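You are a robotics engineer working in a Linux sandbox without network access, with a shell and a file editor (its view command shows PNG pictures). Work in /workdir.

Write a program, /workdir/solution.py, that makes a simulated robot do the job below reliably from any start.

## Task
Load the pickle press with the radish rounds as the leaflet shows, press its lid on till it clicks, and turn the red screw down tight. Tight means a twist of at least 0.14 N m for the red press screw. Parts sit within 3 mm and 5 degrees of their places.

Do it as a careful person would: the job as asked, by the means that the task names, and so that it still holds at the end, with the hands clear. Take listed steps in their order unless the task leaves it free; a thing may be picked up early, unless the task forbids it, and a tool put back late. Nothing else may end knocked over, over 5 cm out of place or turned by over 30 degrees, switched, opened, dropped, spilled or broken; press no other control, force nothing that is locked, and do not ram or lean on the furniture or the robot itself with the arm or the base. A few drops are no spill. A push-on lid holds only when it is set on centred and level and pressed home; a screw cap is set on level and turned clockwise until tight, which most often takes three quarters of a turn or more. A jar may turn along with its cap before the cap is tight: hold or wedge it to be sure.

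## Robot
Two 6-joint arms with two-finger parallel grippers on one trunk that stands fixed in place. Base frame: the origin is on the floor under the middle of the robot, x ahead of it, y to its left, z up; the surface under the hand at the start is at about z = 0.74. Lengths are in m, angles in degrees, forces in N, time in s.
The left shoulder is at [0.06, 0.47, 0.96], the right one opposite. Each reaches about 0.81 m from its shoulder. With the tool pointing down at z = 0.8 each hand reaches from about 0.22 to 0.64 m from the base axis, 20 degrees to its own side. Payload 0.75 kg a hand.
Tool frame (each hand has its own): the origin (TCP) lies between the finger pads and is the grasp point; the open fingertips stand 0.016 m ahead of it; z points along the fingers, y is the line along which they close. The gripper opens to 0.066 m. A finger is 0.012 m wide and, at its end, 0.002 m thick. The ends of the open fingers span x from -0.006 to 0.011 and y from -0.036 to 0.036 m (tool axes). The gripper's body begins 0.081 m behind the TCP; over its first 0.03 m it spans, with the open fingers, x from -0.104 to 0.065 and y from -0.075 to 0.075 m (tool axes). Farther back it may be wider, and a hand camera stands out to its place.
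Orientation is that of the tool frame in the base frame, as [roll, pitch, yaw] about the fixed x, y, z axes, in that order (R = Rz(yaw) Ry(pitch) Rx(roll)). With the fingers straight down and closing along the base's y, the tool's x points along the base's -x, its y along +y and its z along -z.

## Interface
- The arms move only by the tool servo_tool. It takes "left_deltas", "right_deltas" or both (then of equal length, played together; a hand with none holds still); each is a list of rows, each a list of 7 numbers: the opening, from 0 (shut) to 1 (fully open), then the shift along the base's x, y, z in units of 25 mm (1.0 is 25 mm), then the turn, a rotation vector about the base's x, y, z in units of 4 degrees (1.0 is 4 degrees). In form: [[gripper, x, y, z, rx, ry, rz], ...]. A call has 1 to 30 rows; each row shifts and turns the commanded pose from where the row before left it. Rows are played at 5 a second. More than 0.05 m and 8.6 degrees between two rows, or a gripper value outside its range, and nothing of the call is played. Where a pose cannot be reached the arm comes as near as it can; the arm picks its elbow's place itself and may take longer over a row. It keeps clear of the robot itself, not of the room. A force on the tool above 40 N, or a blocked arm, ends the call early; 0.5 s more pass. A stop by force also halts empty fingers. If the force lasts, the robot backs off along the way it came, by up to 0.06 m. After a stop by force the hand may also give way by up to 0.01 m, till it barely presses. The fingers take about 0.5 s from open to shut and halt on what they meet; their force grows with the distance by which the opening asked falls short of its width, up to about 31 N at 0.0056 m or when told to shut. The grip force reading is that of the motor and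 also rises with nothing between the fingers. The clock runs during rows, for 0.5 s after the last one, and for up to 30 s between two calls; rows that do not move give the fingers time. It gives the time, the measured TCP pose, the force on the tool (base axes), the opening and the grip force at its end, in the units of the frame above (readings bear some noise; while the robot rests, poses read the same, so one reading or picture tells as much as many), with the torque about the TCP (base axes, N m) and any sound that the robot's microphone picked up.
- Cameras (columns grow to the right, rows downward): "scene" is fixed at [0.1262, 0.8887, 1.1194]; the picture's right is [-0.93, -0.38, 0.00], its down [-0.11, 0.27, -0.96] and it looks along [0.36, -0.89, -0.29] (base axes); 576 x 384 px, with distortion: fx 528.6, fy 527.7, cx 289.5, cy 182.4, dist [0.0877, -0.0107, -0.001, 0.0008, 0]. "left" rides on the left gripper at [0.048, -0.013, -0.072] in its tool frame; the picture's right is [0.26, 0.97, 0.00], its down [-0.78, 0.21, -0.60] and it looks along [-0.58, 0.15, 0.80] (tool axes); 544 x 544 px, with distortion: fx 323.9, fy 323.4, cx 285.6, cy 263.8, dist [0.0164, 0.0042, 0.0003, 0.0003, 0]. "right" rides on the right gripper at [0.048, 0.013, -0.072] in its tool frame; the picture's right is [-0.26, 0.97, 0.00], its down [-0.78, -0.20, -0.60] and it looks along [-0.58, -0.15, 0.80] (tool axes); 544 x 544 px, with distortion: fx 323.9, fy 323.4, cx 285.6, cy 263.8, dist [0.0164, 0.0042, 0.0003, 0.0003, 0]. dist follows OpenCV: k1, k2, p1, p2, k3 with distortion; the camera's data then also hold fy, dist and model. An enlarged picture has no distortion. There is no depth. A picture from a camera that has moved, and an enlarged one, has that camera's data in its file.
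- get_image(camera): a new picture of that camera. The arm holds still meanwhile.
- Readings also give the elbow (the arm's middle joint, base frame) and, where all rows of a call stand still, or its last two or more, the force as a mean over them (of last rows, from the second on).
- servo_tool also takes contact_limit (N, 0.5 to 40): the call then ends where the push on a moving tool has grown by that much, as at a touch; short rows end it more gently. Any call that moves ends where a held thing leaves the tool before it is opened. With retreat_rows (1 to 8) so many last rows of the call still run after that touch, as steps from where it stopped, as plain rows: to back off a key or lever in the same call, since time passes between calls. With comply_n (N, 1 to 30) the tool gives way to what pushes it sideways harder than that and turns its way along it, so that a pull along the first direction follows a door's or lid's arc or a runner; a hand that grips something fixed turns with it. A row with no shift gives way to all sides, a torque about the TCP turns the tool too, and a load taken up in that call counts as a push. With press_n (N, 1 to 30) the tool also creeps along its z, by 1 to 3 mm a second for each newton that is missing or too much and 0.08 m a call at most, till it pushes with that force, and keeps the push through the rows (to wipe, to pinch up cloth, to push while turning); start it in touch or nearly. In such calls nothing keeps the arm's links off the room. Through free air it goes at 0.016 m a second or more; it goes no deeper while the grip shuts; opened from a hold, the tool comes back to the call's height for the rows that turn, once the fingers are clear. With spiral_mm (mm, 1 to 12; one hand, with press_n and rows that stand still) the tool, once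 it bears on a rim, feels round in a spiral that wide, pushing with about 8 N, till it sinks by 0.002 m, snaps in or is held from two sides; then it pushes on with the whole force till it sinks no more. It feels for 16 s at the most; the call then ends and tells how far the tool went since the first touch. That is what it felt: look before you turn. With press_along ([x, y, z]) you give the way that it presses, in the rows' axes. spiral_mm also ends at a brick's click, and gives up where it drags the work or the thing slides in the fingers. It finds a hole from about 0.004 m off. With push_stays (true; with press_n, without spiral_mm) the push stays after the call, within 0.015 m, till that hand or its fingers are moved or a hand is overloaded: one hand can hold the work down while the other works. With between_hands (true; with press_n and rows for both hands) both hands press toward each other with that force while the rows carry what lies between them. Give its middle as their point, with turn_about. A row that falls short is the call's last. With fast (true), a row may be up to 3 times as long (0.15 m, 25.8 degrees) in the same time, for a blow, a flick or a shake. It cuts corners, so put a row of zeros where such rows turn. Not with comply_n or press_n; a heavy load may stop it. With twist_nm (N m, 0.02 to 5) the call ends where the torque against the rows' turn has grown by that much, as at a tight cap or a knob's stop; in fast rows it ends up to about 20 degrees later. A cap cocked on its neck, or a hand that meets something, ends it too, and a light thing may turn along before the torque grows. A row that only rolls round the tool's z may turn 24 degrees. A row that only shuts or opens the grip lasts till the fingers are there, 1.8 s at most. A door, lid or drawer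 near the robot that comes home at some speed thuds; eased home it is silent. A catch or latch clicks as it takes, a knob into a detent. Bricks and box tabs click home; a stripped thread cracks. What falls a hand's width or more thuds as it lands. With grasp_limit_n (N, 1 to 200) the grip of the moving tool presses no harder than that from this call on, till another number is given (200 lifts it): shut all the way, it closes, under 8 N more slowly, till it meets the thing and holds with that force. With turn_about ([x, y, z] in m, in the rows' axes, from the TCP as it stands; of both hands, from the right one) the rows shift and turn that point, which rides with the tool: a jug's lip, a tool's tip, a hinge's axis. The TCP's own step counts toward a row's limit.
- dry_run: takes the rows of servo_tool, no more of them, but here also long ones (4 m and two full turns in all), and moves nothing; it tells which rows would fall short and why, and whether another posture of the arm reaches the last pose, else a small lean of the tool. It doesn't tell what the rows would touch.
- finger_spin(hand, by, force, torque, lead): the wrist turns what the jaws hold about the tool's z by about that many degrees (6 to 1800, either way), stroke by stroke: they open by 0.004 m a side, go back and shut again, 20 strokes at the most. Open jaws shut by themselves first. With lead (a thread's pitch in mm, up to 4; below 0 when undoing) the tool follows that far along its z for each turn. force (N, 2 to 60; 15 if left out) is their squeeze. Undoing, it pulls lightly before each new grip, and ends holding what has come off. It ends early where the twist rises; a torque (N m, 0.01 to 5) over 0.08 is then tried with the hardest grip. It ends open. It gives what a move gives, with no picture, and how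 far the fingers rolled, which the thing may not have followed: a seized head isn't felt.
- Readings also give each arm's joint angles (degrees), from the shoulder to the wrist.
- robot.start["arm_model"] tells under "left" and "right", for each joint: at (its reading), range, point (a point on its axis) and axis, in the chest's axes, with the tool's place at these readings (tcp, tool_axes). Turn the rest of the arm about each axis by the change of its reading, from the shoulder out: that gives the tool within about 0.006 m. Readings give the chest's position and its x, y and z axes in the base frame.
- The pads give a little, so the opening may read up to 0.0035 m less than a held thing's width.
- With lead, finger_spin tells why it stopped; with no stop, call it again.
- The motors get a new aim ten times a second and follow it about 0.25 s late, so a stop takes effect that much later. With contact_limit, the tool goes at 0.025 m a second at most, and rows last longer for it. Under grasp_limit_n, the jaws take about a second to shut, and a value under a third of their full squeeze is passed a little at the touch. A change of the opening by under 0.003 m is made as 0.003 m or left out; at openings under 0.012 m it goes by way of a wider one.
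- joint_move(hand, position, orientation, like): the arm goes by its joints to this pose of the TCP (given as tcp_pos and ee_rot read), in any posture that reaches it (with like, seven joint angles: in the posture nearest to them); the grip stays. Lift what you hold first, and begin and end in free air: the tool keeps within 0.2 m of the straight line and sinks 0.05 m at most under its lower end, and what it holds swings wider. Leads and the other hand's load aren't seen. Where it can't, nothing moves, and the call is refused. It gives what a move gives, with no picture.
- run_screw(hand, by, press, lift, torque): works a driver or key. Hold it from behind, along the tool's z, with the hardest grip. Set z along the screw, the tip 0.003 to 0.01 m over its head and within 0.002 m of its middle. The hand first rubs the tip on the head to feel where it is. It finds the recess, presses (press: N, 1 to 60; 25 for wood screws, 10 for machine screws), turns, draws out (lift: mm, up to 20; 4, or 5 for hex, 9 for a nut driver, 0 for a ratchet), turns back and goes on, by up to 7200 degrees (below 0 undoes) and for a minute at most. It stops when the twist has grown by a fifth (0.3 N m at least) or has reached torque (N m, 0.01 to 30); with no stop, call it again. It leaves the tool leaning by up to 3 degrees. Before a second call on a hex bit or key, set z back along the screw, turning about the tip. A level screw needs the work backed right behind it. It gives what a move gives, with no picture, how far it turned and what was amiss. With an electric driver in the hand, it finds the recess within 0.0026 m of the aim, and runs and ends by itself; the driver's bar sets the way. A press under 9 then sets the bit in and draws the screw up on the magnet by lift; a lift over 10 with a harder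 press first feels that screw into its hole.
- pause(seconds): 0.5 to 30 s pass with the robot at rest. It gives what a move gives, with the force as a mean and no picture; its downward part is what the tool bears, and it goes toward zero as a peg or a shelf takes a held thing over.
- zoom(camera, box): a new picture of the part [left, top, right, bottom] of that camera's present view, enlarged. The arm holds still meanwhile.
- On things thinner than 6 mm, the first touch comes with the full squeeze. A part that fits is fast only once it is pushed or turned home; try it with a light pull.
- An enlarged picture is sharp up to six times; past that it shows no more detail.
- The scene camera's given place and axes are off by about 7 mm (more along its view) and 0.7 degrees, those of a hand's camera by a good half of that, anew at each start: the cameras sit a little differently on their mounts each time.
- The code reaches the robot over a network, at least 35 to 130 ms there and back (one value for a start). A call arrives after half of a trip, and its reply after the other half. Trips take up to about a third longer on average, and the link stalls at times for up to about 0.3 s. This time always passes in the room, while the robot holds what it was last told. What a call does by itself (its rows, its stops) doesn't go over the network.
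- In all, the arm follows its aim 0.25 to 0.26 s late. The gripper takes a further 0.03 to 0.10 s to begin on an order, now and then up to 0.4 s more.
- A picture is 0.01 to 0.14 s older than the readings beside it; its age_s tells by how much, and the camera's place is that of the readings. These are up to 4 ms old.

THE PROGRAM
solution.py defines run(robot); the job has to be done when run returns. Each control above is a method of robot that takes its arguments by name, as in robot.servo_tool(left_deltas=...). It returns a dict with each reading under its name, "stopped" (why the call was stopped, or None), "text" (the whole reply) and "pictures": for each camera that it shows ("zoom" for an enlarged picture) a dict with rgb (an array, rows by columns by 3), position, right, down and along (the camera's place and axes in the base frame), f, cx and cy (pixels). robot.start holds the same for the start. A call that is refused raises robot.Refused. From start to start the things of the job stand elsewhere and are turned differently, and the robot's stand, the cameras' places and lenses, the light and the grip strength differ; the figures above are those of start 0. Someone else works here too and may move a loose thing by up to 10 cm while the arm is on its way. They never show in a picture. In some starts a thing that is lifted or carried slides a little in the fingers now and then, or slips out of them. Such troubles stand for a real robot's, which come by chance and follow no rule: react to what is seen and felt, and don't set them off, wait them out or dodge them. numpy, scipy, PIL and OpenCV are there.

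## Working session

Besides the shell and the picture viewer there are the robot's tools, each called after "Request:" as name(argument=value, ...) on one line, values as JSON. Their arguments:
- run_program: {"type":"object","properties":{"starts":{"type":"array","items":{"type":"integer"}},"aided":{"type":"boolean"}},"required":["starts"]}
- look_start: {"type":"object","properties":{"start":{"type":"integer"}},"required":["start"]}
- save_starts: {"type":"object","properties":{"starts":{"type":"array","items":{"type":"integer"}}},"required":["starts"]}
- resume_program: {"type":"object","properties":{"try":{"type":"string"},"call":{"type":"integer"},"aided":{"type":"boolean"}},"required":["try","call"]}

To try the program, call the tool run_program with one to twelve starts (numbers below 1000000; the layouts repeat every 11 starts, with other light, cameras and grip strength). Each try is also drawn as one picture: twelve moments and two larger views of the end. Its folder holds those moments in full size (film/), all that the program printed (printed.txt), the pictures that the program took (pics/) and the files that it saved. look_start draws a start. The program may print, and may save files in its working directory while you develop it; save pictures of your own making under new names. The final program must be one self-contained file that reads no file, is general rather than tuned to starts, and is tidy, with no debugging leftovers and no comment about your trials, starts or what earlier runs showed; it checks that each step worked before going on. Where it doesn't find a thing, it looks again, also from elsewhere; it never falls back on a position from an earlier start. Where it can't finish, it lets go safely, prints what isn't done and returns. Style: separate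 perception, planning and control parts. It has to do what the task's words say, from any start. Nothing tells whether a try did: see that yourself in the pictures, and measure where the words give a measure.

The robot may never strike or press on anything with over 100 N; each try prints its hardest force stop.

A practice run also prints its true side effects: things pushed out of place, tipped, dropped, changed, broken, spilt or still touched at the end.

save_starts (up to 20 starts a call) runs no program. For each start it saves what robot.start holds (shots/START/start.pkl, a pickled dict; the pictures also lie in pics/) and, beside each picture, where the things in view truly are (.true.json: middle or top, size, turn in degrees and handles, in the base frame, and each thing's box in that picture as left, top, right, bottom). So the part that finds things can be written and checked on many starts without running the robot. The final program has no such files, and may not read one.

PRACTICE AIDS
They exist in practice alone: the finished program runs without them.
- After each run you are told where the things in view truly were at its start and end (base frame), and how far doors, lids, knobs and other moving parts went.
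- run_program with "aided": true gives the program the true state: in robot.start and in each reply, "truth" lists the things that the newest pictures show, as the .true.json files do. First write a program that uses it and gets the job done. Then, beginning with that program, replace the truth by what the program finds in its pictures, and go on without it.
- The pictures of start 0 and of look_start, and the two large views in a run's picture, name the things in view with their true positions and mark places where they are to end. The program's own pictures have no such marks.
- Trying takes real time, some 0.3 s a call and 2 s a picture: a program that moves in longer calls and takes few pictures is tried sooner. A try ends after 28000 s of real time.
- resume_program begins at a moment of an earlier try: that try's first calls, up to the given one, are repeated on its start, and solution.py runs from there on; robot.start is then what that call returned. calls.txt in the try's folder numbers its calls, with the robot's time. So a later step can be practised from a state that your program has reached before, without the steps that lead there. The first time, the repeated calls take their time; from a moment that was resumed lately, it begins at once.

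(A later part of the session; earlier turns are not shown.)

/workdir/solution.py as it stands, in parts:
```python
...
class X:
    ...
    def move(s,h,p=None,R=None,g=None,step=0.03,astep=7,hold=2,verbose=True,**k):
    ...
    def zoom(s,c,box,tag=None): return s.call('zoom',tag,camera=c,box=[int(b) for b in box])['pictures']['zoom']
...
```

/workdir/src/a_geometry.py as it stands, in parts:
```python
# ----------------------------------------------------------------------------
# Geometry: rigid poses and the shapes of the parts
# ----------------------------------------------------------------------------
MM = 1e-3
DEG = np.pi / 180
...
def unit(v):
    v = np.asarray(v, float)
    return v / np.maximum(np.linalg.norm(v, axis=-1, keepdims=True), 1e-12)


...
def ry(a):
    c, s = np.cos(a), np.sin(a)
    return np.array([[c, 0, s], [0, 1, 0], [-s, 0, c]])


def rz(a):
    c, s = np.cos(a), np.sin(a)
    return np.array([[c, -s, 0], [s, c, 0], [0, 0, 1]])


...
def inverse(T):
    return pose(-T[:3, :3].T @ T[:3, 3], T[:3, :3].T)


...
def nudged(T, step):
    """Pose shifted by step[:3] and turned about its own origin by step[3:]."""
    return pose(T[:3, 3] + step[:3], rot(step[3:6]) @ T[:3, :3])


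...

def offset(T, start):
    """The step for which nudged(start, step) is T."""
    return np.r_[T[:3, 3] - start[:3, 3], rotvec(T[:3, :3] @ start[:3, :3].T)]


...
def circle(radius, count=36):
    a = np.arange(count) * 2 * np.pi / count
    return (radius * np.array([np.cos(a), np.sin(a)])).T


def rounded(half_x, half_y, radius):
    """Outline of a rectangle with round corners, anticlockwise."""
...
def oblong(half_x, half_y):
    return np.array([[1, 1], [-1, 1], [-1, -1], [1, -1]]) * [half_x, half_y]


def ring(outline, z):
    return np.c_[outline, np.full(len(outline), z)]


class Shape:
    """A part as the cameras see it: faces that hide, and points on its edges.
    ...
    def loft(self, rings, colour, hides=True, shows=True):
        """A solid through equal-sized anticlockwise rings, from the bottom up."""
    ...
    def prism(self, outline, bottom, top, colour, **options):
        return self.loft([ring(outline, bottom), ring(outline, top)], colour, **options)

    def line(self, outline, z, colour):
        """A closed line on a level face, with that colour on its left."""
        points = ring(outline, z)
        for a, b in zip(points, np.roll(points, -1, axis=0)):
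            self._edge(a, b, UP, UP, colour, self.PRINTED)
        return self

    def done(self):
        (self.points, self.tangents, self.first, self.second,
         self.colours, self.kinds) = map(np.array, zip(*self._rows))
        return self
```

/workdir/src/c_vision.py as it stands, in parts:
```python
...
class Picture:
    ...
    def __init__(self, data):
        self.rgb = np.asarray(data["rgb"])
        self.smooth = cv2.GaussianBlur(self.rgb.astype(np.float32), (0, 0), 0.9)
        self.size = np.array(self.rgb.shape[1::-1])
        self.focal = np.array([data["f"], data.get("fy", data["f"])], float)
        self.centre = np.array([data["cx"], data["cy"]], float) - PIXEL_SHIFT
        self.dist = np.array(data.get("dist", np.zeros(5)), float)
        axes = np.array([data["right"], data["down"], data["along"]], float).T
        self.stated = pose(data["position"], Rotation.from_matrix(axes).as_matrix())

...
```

```bash
cd /workdir && cat > src/0_head.py <<'E'
"""Load the pickle press, press its lid on and turn the red screw down tight.

The order is the leaflet's: drain rack, four radish rounds, pressure plate,
lid, screw. The file has four parts:

  models      the shapes of the parts, of the gripper and of the arms
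  perception  shapes are fitted to the edges in the hand cameras' pictures; a
              Kalman filter turns the fits into the poses of the parts and
              into the errors of the arms' readings
  planning    grasps, viewpoints and paths that are in reach and in free air
  control     the arms' soft joints, and the steps of the job with their checks

Lengths are in metres and angles in radians; poses are 4 x 4 matrices.
"""
import itertools

import cv2
import numpy as np
from scipy import ndimage
from scipy.spatial.transform import Rotation


E
python3 - <<'E'
s=open('/workdir/src/a_geometry.py').read()
s=s.replace("# Geometry: rigid poses and the shapes of the parts","# Models, part 1: rigid poses and shapes")
s=s.replace('''def offset(T, start):''','''def frame_of(position, x, z):
    """Pose with that z axis, and its x axis as near to x as may be."""
    z = unit(z)
    y = unit(np.cross(z, x))
    return pose(position, np.c_[np.cross(y, z), y, z])


def offset(T, start):''')
open('/workdir/src/a_geometry.py','w').write(s.rstrip('\n')+'\n')
s=open('/workdir/src/c_vision.py').read()
s=s.replace('''np.array([data["cx"], data["cy"]], float) - PIXEL_SHIFT''','''np.array([data["cx"], data["cy"]], float) - 0.5''')
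open('/workdir/src/c_vision.py','w').write(s.rstrip('\n')+'\n')
E
cat > src/b_models.py <<'E'
# ----------------------------------------------------------------------------
# Models, part 2: the parts, the gripper and the arms
# ----------------------------------------------------------------------------
TABLE = 0.74
HANDS = ("left", "right")
RADISHES = tuple(f"radish {k}" for k in range(1, 5))


def part_shapes():
    """The parts, each with its origin under its middle; the screw's is under its knob."""
    tub = (Shape().prism(rounded(58.1, 58.1, 8.2), 2.7, 66, "clear", hides=False)
           .line(rounded(54.1, 54.1, 5.2), 66, "any").done())
    rack = (Shape().prism(rounded(53, 53, 2), 6.2, 7, "white")
            .prism(oblong(48.9, 1.85), 7, 25, "white")
            .prism(oblong(1.85, 48.9), 7, 14.3, "white").done())
    rack.dots = np.array([[x, y, 7] for x, y in itertools.product(
        (-40, -25, -10, 10, 25, 40), repeat=2)]) * MM
    radish = (Shape().loft([ring(circle(r), z) for r, z in
                            ((19.2, 2), (19.65, 7), (19.65, 18), (19.35, 22))], "green")
              .line(circle(14.4), 22, "pink").done())
    plate = (Shape().prism(rounded(52.7, 52.7, 2), 4.2, 5.7, "yellow")
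             .prism(circle(13.85), 5.7, 22, "yellow").done())
    lid = (Shape().prism(oblong(58.05, 58.05), 9, 11.9, "teal")
           .prism(oblong(53.6, 53.6), 0, 9, "teal", shows=False)
           .prism(circle(18.95), 11.9, 34, "teal").line(circle(7.35), 34, "any").done())
    turn = np.arange(48) * 2 * np.pi / 48
    star = circle(20.7 + 3 * np.cos(6 * turn) + 0.14 * np.cos(12 * turn), 48)
    screw = (Shape().prism(star, 0, 15.25, "red")
             .loft([ring(circle(r, 24), z) for r, z in ((4.55, -40.5), (7, -36), (7, 0))], "white")
             .done())
    return {"tub": tub, "rack": rack, "plate": plate, "lid": lid, "screw": screw,
            **{name: radish for name in RADISHES}}


SHAPES = part_shapes()


class Gripper:
    """The gripper's solids in the tool frame, at a given opening."""
    OPEN = 66 * MM
    TIP = np.array([2.5, 0, 16]) * MM
    BODY = np.array([[-104, -75, -230], [65, 75, -72]]) * MM

    def __init__(self, width):
        self.half = width / 2
        corners = np.array(list(itertools.product(*self.BODY.T)))
        self.hull = np.concatenate([corners] + [self.finger(side, h) * MM for side in (1, -1)
                                                for h in (0, 18, 36, 54, 72, 88)])

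    def finger(self, side, height):
        """A finger's cross-section so many millimetres above its tip, anticlockwise."""
        inner = self.half / MM + 0.09 * height
        outer = self.half / MM + min(1.5 + 0.435 * height, 25)
        corners = np.array([[7.5 + 0.2 * height, outer], [-2.5 - 0.37 * height, outer],
                            [-2.5 - 0.34 * height, inner], [7.5 + 0.29 * height, inner]])
        return ring(corners if side > 0 else corners[::-1] * [1, -1], 16 - height)

    def fingers(self):
        """The fingers' ends, which the hand's own camera sees."""
        shape = Shape()
        for side in (1, -1):
            shape.loft([self.finger(side, 38), self.finger(side, 0)], "dark")
        return shape.done()

    def screens(self, whole):
        """Triangles that hide what lies behind the fingers, or the whole hand."""
        shape = Shape()
        for side in (1, -1):
            rings = [self.finger(side, h) for h in (88, 54, 0)]
            rings[0][[0, 3], 0] += 6
            shape.loft(rings, "dark", shows=False)
        if whole:
            low, high = self.BODY / MM
            shape.prism(oblong(*(high - low)[:2] / 2) + (high + low)[:2] / 2, low[2], high[2],
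                        "dark", shows=False)
        return shape.triangles

    def distance(self, points):
        """About how far points in the tool frame lie outside the gripper."""
        x, y, z = points.T
        height, side = 16 * MM - z, np.abs(y) - self.half
        beyond = np.array([np.maximum(x - 7.5 * MM - 0.27 * height, -2.5 * MM - 0.36 * height - x),
                           np.maximum(side - np.minimum(1.5 * MM + 0.435 * height, 25 * MM),
                                      0.09 * height - side), -height]) * [[0.95], [0.92], [1]]
        body = np.maximum(self.BODY[0] - points, points - self.BODY[1]).T
        return np.minimum(*[np.linalg.norm(np.maximum(d, 0), axis=0) + np.minimum(d.max(0), 0)
                            for d in (beyond, body)])


class Chain:
    """An arm's joints: waist, shoulder, elbow, forearm roll, wrist pitch, wrist roll."""
    UPPER = np.array([0.06, 0.0, 0.3])
    FOREARM = 0.3
    HAND = 0.2
    SHIFT = np.arctan2(UPPER[0], UPPER[2])
    LOWEST = np.array([-170, -100, SHIFT / DEG + 18, -170, -100, -171]) * DEG
    HIGHEST = np.array([170, 66, 165, 170, 122, 171]) * DEG

    def __init__(self, model, chest):
        self.shoulder = np.add(chest, model["point"][1])
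        self.signs = np.where([1, 0, 0, 1, 0, 1], np.sign(model["axis"][0][2]), 1) * DEG

    def angles(self, reading):
        return np.delete(reading, 2) * self.signs

    def forward(self, q):
        forearm = rz(q[0]) @ ry(q[1] + q[2])
        tool = forearm @ rz(q[3]) @ ry(q[4]) @ rz(q[5])
        return pose(self.shoulder + rz(q[0]) @ ry(q[1]) @ self.UPPER
                    + self.FOREARM * forearm[:, 2] + self.HAND * tool[:, 2], tool)

    def solve(self, T, near):
        """The angles nearest to the given ones that reach T, or stretch toward it."""
        x, y, z = T[:3, 3] - self.HAND * T[:3, 2] - self.shoulder
        upper = np.hypot(self.UPPER[0], self.UPPER[2])
        bend = np.arccos(np.clip((x * x + y * y + z * z - upper ** 2 - self.FOREARM ** 2)
                                 / (2 * upper * self.FOREARM), -1, 1))
        slant = np.arctan2(np.hypot(x, y), z) - np.arctan2(self.FOREARM * np.sin(bend),
                                                           upper + self.FOREARM * np.cos(bend))
        waist = np.arctan2(y, x)
        W = (rz(waist) @ ry(slant + bend)).T @ T[:3, :3]
        ways = [np.array([waist, slant - self.SHIFT, bend + self.SHIFT,
                          np.arctan2(s * W[1, 2], s * W[0, 2]),
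                          s * np.arccos(np.clip(W[2, 2], -1, 1)),
                          np.arctan2(s * W[2, 1], -s * W[2, 0])]) for s in (1, -1)]
        return min(ways, key=lambda q: np.abs(q - near)[3:5].sum())

    def allows(self, q):
        return bool((q > self.LOWEST).all() and (q < self.HIGHEST).all())

    def bearing(self, point):
        """The direction in which the arm reaches out to that point."""
        return np.arctan2(*(point - self.shoulder)[1::-1])


def tool_pose(position, bearing, tilt=0.0, roll=0.0):
    """Fingers down, then tilted outward along the bearing; the camera rides on the near side."""
    return pose(position, rz(bearing) @ ry(np.pi - tilt) @ rz(roll))
E
cat > src/e_world.py <<'E'
# ----------------------------------------------------------------------------
# Perception, part 3: the estimate of where everything is
# ----------------------------------------------------------------------------
def sigmas(shift, turn):
    """Six standard deviations from millimetres and degrees, each one number or three."""
    return np.r_[np.broadcast_to(shift, 3) * MM, np.broadcast_to(turn, 3) * DEG]


class World:
    """A Kalman filter over the parts' poses, the cameras' mounts and the joints' errors.

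    Each frame is kept relative to its parent: the room (None), a hand or the
    tub. A hand's frame follows from its joints' readings, their lasting offsets
    and their play, which is new after each move.
    """
    PLAY = np.array([0.07, 0.08, 0.10, 0.12, 0.12, 0.20]) * DEG

    def __init__(self, chains):
        self.chains = chains
        self.value, self.slot, self.parent, self.angles = {}, {}, {}, {}
        self.covariance = np.zeros((0, 0))
        for hand in HANDS:
            self.angles[hand] = np.zeros(6)
            self.set((hand, "offset"), np.zeros(6), np.full(6, 2.2 * DEG))
            self.set((hand, "play"), np.zeros(6), self.PLAY)

    def set(self, key, value, sigma, parent=None):
        """Start a frame afresh, unrelated to all else."""
        if key not in self.slot:
            self.slot[key] = len(self.covariance) + np.arange(6)
            self.covariance = np.pad(self.covariance, (0, 6))
        slot = self.slot[key]
        self.covariance[slot], self.covariance[:, slot] = 0, 0
        self.covariance[slot, slot] = np.square(sigma)
        self.value[key], self.parent[key] = value, parent

    def forget(self, name):
        for child in [key for key, parent in self.parent.items() if parent == name]:
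            self.forget(child)
        del self.value[name], self.parent[name]

    def parts(self):
        return [name for name in SHAPES if name in self.value]

    def held(self, hand):
        return next((name for name in self.parts() if self.parent[name] == hand), None)

    def error(self, hand):
        """What must be added to a hand's joint readings."""
        return self.value[hand, "offset"] + self.value[hand, "play"]

    def frame(self, name, seen_from=None):
        if seen_from is not None:
            return inverse(self.frame(seen_from)) @ self.frame(name)
        if name in HANDS:
            return self.chains[name].forward(self.angles[name] + self.error(name))
        parent = self.parent[name]
        return self.value[name] if parent is None else self.frame(parent) @ self.value[name]

    def _keys(self, name):
        if name is None:
            return []
        if name in HANDS:
            return [(name, "offset"), (name, "play")]
        return [name] + self._keys(self.parent[name])

    def _stepped(self, key, step):
        value = self.value[key]
        return value + step if value.ndim == 1 else nudged(value, step)

    def _slopes(self, name, seen_from):
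        """How the relative pose changes with the state."""
        here = self.frame(name, seen_from)
        slopes = np.zeros((6, len(self.covariance)))
        for key in set(self._keys(name)) ^ set(self._keys(seen_from)):
            value = self.value[key]
            for column, step in zip(self.slot[key], 1e-6 * np.eye(6)):
                self.value[key] = self._stepped(key, step)
                slopes[:, column] = offset(self.frame(name, seen_from), here) / 1e-6
                self.value[key] = value
        return slopes

    def spread(self, name, seen_from=None):
        """Covariance of the relative pose."""
        slopes = self._slopes(name, seen_from)
        return slopes @ self.covariance @ slopes.T

    def moved(self, hand, angles):
        """Take new joint readings: the farther a joint went, the less its old play counts."""
        kept = np.exp(-np.maximum(np.abs(angles - self.angles[hand]) - 0.03 * DEG, 0) / (3 * DEG))
        slot = self.slot[hand, "play"]
        self.covariance[slot] *= kept[:, None]
        self.covariance[:, slot] *= kept
        self.covariance[slot, slot] += (1 - kept ** 2) * self.PLAY ** 2
        self.value[hand, "play"] = kept * self.value[hand, "play"]
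        self.angles[hand] = angles

    def loosen(self, name, sigma, axes=np.eye(3)):
        """The part may have shifted on its parent by so much along the given axes."""
        root = np.kron(np.eye(2), axes) * sigma
        self.covariance[np.ix_(self.slot[name], self.slot[name])] += root @ root.T

    def attach(self, name, parent):
        """From now on the part moves with that parent."""
        slot, slopes = self.slot[name], self._slopes(name, parent)
        self.value[name], self.parent[name] = self.frame(name, parent), parent
        self.covariance[slot] = slopes @ self.covariance
        self.covariance[:, slot] = self.covariance @ slopes.T

    def measure(self, name, seen_from, T, information, pull=np.zeros(6)):
        """Take in normal equations for the relative pose, set up at T."""
        start, step = dict(self.value), np.zeros(len(self.covariance))
        for _ in range(2):
            slopes = self._slopes(name, seen_from)
            miss = offset(self.frame(name, seen_from), T) - slopes @ step
            cross = self.covariance @ slopes.T
            gain = cross @ np.linalg.inv(np.eye(6) + information @ slopes @ cross)
            step = gain @ (pull - information @ miss)
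            self.value = dict(start)
            self.value = {key: self._stepped(key, step[self.slot[key]]) for key in start}
        self.covariance -= gain @ information @ cross.T
        self.covariance = (self.covariance + self.covariance.T) / 2

    def impose(self, name, seen_from, T, sigma):
        """Take in that the relative pose is T, as far as sigma is finite."""
        self.measure(name, seen_from, T, np.diag(1 / np.square(sigma)))
E
cat > src/g_arm.py <<'E'
# ----------------------------------------------------------------------------
# Control, part 1: an arm with soft joints
# ----------------------------------------------------------------------------
class Arm:
    """Drives one arm so that its true joints follow a path.

    Friction holds each joint until the command leads it by a dead band, and the
    shoulder droops with reach, so the command is kept ahead by as much.
    """
    BAND = np.array([0.17, 0.6, 0.55, 0.08, 0.18, 0.35]) * DEG
    ROW = np.array([25 * MM] * 3 + [4 * DEG] * 3)

    def __init__(self, robot, world, hand):
        self.robot, self.world, self.hand = robot, world, hand
        self.chain = world.chains[hand]
        self.read(robot.start)
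        self.opening = self.width
        self.rebase(np.zeros(6))

    def read(self, reply):
        self.reply, hand = reply, self.hand
        turned = Rotation.from_euler("xyz", reply[f"{hand}_ee_rot"], degrees=True)
        self.stated = pose(reply[f"{hand}_tcp_pos"], turned.as_matrix())
        self.width = reply[f"{hand}_width"]
        self.world.moved(hand, self.chain.solve(
            self.stated, self.chain.angles(reply[f"{hand}_joint angles"])))

    @property
    def angles(self):
        """The joints' true angles, as far as they are known."""
        return self.world.angles[self.hand] + self.world.error(self.hand)

    @property
    def pose(self):
        return self.world.frame(self.hand)

    def droop(self, q):
        reach = 0.306 * np.sin(q[1] + Chain.SHIFT) + 0.3 * np.sin(q[1] + q[2])
        return np.array([0, 2.9 * DEG * reach, 0, 0, 0, 0])

    def rebase(self, lead):
        """Reckon from here on that the command leads the readings by so much."""
        q = self.world.angles[self.hand]
        self.lead, self.aim = lead, q - self.droop(q) + lead

    def rows(self, path):
        """Rows of servo_tool for a path of true joint angles."""
        rows, before = [], self.world.angles[self.hand]
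        for q in np.array(path) - self.world.error(self.hand):
            self.lead = np.where(np.abs(q - before) > 0.02 * DEG,
                                 self.BAND * np.sign(q - before), self.lead)
            aim = q - self.droop(q) + self.lead
            step = offset(self.chain.forward(aim), self.chain.forward(self.aim))
            rows.append([min(self.opening / Gripper.OPEN, 1.0), *(step / self.ROW).tolist()])
            self.aim, before = aim, q
        return rows

    def play(self, rows, **options):
        """Play rows; tell why the robot stopped short, if it did."""
        for first in range(0, len(rows), 30):
            self.read(self.robot.servo_tool(
                **{f"{self.hand}_deltas": rows[first:first + 30]}, **options))
            short = [key for key in self.reply if "out of reach" in key]
            if self.reply["stopped"] or short:
                self.rebase(np.zeros(6))
                return self.reply["stopped"] or short[0]
        return None

    def still(self, count):
        return [[min(self.opening / Gripper.OPEN, 1.0), 0, 0, 0, 0, 0, 0]] * count

    def follow(self, path, free=True, **options):
        """Follow a path. In free air, where the joints end tells where the command is."""
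        start = self.world.angles[self.hand]
        stopped = self.play(self.rows(path) + self.still(1), **options)
        if free and not stopped:
            q = self.world.angles[self.hand]
            lead = np.clip(self.aim + self.droop(q) - q, -self.BAND, self.BAND)
            self.rebase(np.where(np.abs(q - start) > 0.5 * DEG, self.lead, lead))
        return stopped

    def settle(self, T, tolerance=0.4 * MM):
        """Close in on a pose nearby; a turn counts as the shift of a point 5 cm out."""
        for _ in range(10):
            miss = offset(T, self.pose)
            if max(np.linalg.norm(miss[:3]), 0.05 * np.linalg.norm(miss[3:])) < tolerance:
                break
            stopped = self.follow([self.chain.solve(T, self.angles)])
            if stopped:
                return stopped
        return None
E
cat > src/f_plan.py <<'E'
def path_between(chain, start, end, step=25 * MM, turn=6 * DEG):
    """Joint angles, row by row, that take the tool along a straight line and ease off."""
    first, last = chain.forward(start), chain.forward(end)
    count = max(np.linalg.norm((last - first)[:3, 3]) / step, np.abs(end - start).max() / turn,
                np.linalg.norm(offset(last, first)[3:]) / turn)
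    count = int(np.ceil(1.25 * count + 1e-6))
    shares = np.arange(1, count + 1) / count
    path = []
    for share in shares - 0.25 * np.sin(2 * np.pi * shares) / (2 * np.pi):
        q = start + share * (end - start)
        T = pose((first + share * (last - first))[:3, 3], chain.forward(q)[:3, :3])
        straight = chain.solve(T, q)
        path.append(straight if chain.allows(straight) and np.abs(straight - q).max() < 0.6 else q)
    return path
E
cat > dev/logged.py <<'E'
import pickle as _pk, time as _tm
np.set_printoptions(precision=2,suppress=True,linewidth=200)
class Logged:
    def __init__(s,r):
        s._r=r; s.start=r.start; s.Refused=r.Refused; s.log=[]; s.n=0; s.tag=None
        s.log.append(s._strip(r.start,'start',{}))
    def _strip(s,r,name,k):
        e={a:b for a,b in r.items() if a!='pictures'}; e['name']=name; e['args']=k; e['n']=s.n; e['tag']=s.tag
        e['pics']={c:{a:b for a,b in p.items() if a!='rgb'} for c,p in r.get('pictures',{}).items()}
        return e
    def __getattr__(s,name):
        f=getattr(s._r,name)
        def g(**k):
            r=f(**k); s.n+=1; s.log.append(s._strip(r,name,k)); return r
        return g
    def save(s): _pk.dump(s.log,open('log.pkl','wb'))
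E
cat > dev/e3.py <<'E'
def run(robot):
    robot=Logged(robot); out=open('out.txt','w')
    def P(*a): print(*a,file=out,flush=True)
    chains={h:Chain(robot.start['arm_model'][h],robot.start['chest position']) for h in HANDS}
    w=World(chains); arms={h:Arm(robot,w,h) for h in HANDS}
    def go(h,T,st=True):
        a=arms[h]; q=a.chain.solve(T,a.angles); assert a.chain.allows(q),q/DEG
        r=a.follow(path_between(a.chain,a.angles,q)); P(robot.n,h,'go',r,offset(a.pose,T)/sigmas(1,1),(a.angles-q)/DEG)
        for i in range(7 if st else 0):
            m=offset(T,a.pose)
            if np.linalg.norm(m[:3])<.3*MM and np.linalg.norm(m[3:])<.3*DEG: break
            a.follow([q]); P('   ',offset(a.pose,T)/sigmas(1,1),(a.angles-q)/DEG)
    try:
        for h,s in(('right',-1),('left',1)): go(h,tool_pose([0.26,s*0.40,1.0],0),False)
        for h,s in(('right',-1),('left',1)):
            a=arms[h]
            for wd in(0.03,0.066):
                a.opening=wd; a.play(a.still(3)); robot.tag='fingers'; robot.get_image(camera=h)
            for p,b,t in (([0.33,0.22,1.0],-10,0),([0.45,0.25,1.0],-15,22),([0.46,0.10,1.0],-25,25),([0.33,0.05,1.0],-35,0),([0.45,0.3,1.0],-70,10)):
                go(h,tool_pose(np.array(p)*[1,s,1],s*b*DEG,t*DEG),False); robot.tag='survey'; robot.get_image(camera=h)
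            if robot.start['left_tcp_pos'][0]==0.3795:
                T=tool_pose([0.44,s*0.08,0.92],-s*45*DEG,10*DEG); go(h,T)
                for d in([0,0,-30],[2,0,0],[0,-2,0],[0,0,-20],[-1,1,0],[0,0,-5],[0,0,30],[30,0,0]):
                    T=pose(T[:3,3]+np.array(d)*MM,T[:3,:3]); P('step',d); go(h,T)
                if s==1:
                    go(h,tool_pose([0.55,0.05,1.02],-10*DEG,60*DEG),False); robot.tag='leaf'; robot.get_image(camera=h)
                    for b in itertools.product((100,190,280,370),(60,150,240)): robot.zoom(camera=h,box=[b[0],b[1],b[0]+130,b[1]+130])
            go(h,tool_pose([0.26,s*0.40,1.0],0),False)
    finally: robot.save()
E
cat src/0_head.py src/a_geometry.py src/b_models.py src/c_vision.py src/e_world.py src/f_plan.py src/g_arm.py dev/logged.py dev/e3.py > solution.py; python3 -c "
exec(open('solution.py').read())
import pickle
st=pickle.load(open('shots/0/start.pkl','rb'))
chains={h:Chain(st['arm_model'][h],st['chest position']) for h in HANDS}
class R: start=st
w=World(chains)
for h in HANDS:
    a=Arm(R,w,h); print(a.angles/DEG,st[h+'_joint angles'],offset(a.pose,a.stated))
    s=1 if h=='left' else -1
    for p,b,t in (([0.26,0.4,1.0],0,0),([0.33,0.22,1.0],-10,0),([0.45,0.25,1.0],-15,22),([0.46,0.10,1.0],-25,25),([0.33,0.05,1.0],-35,0),([0.45,0.3,1.0],-70,10),([0.55,0.05,1.02],-10,60),([0.47,0.08,0.92],-45,10)):
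        q=a.chain.solve(tool_pose(np.array(p)*[1,s,1],s*b*DEG,t*DEG),a.angles); print(q/DEG,a.chain.allows(q))
"
```

```text
[-31.91   5.27  97.18   0.07  78.77 -31.71] [31.9, 5.4, 0.0, 97.1, 0.0, 78.7, 31.6] [ 0. -0.  0. -0. -0.  0.]
[-19.31 -27.13 127.51   0.    79.62 -19.31] True
[-42.82   2.54  98.36   0.    79.1  -32.82] True
[-32.29   4.52  98.7    7.73  55.93 -20.45] True
[-45.97  21.77  74.89  10.04  60.19 -24.18] True
[-57.28  29.34  59.1    0.    91.56 -22.28] True
[-19.97   9.01  90.51  -7.95  74.16  51.78] True
[-50.69  32.13  69.76  57.92  41.79 -73.21] True
[-43.49  38.5   59.2   -0.28  72.31   1.57] True
[55.1  30.76 63.52  0.02 87.08 54.79] [55.1, 31.0, 0.0, 63.3, 0.1, 87.2, 54.7] [ 0.  0. -0.  0. -0. -0.]
[ 19.31 -27.13 127.51  -0.    79.62  19.31] True
[42.82  2.54 98.36 -0.   79.1  32.82] True
[32.29  4.52 98.7  -7.73 55.93 20.45] True
[ 45.97  21.77  74.89 -10.04  60.19  24.18] True
[57.28 29.34 59.1  -0.   91.56 22.28] True
[ 19.97   9.01  90.51   7.95  74.16 -51.78] True
[ 50.69  32.13  69.76 -57.92  41.79  73.21] True
[43.49 38.5  59.2   0.28 72.31 -1.57] True
```

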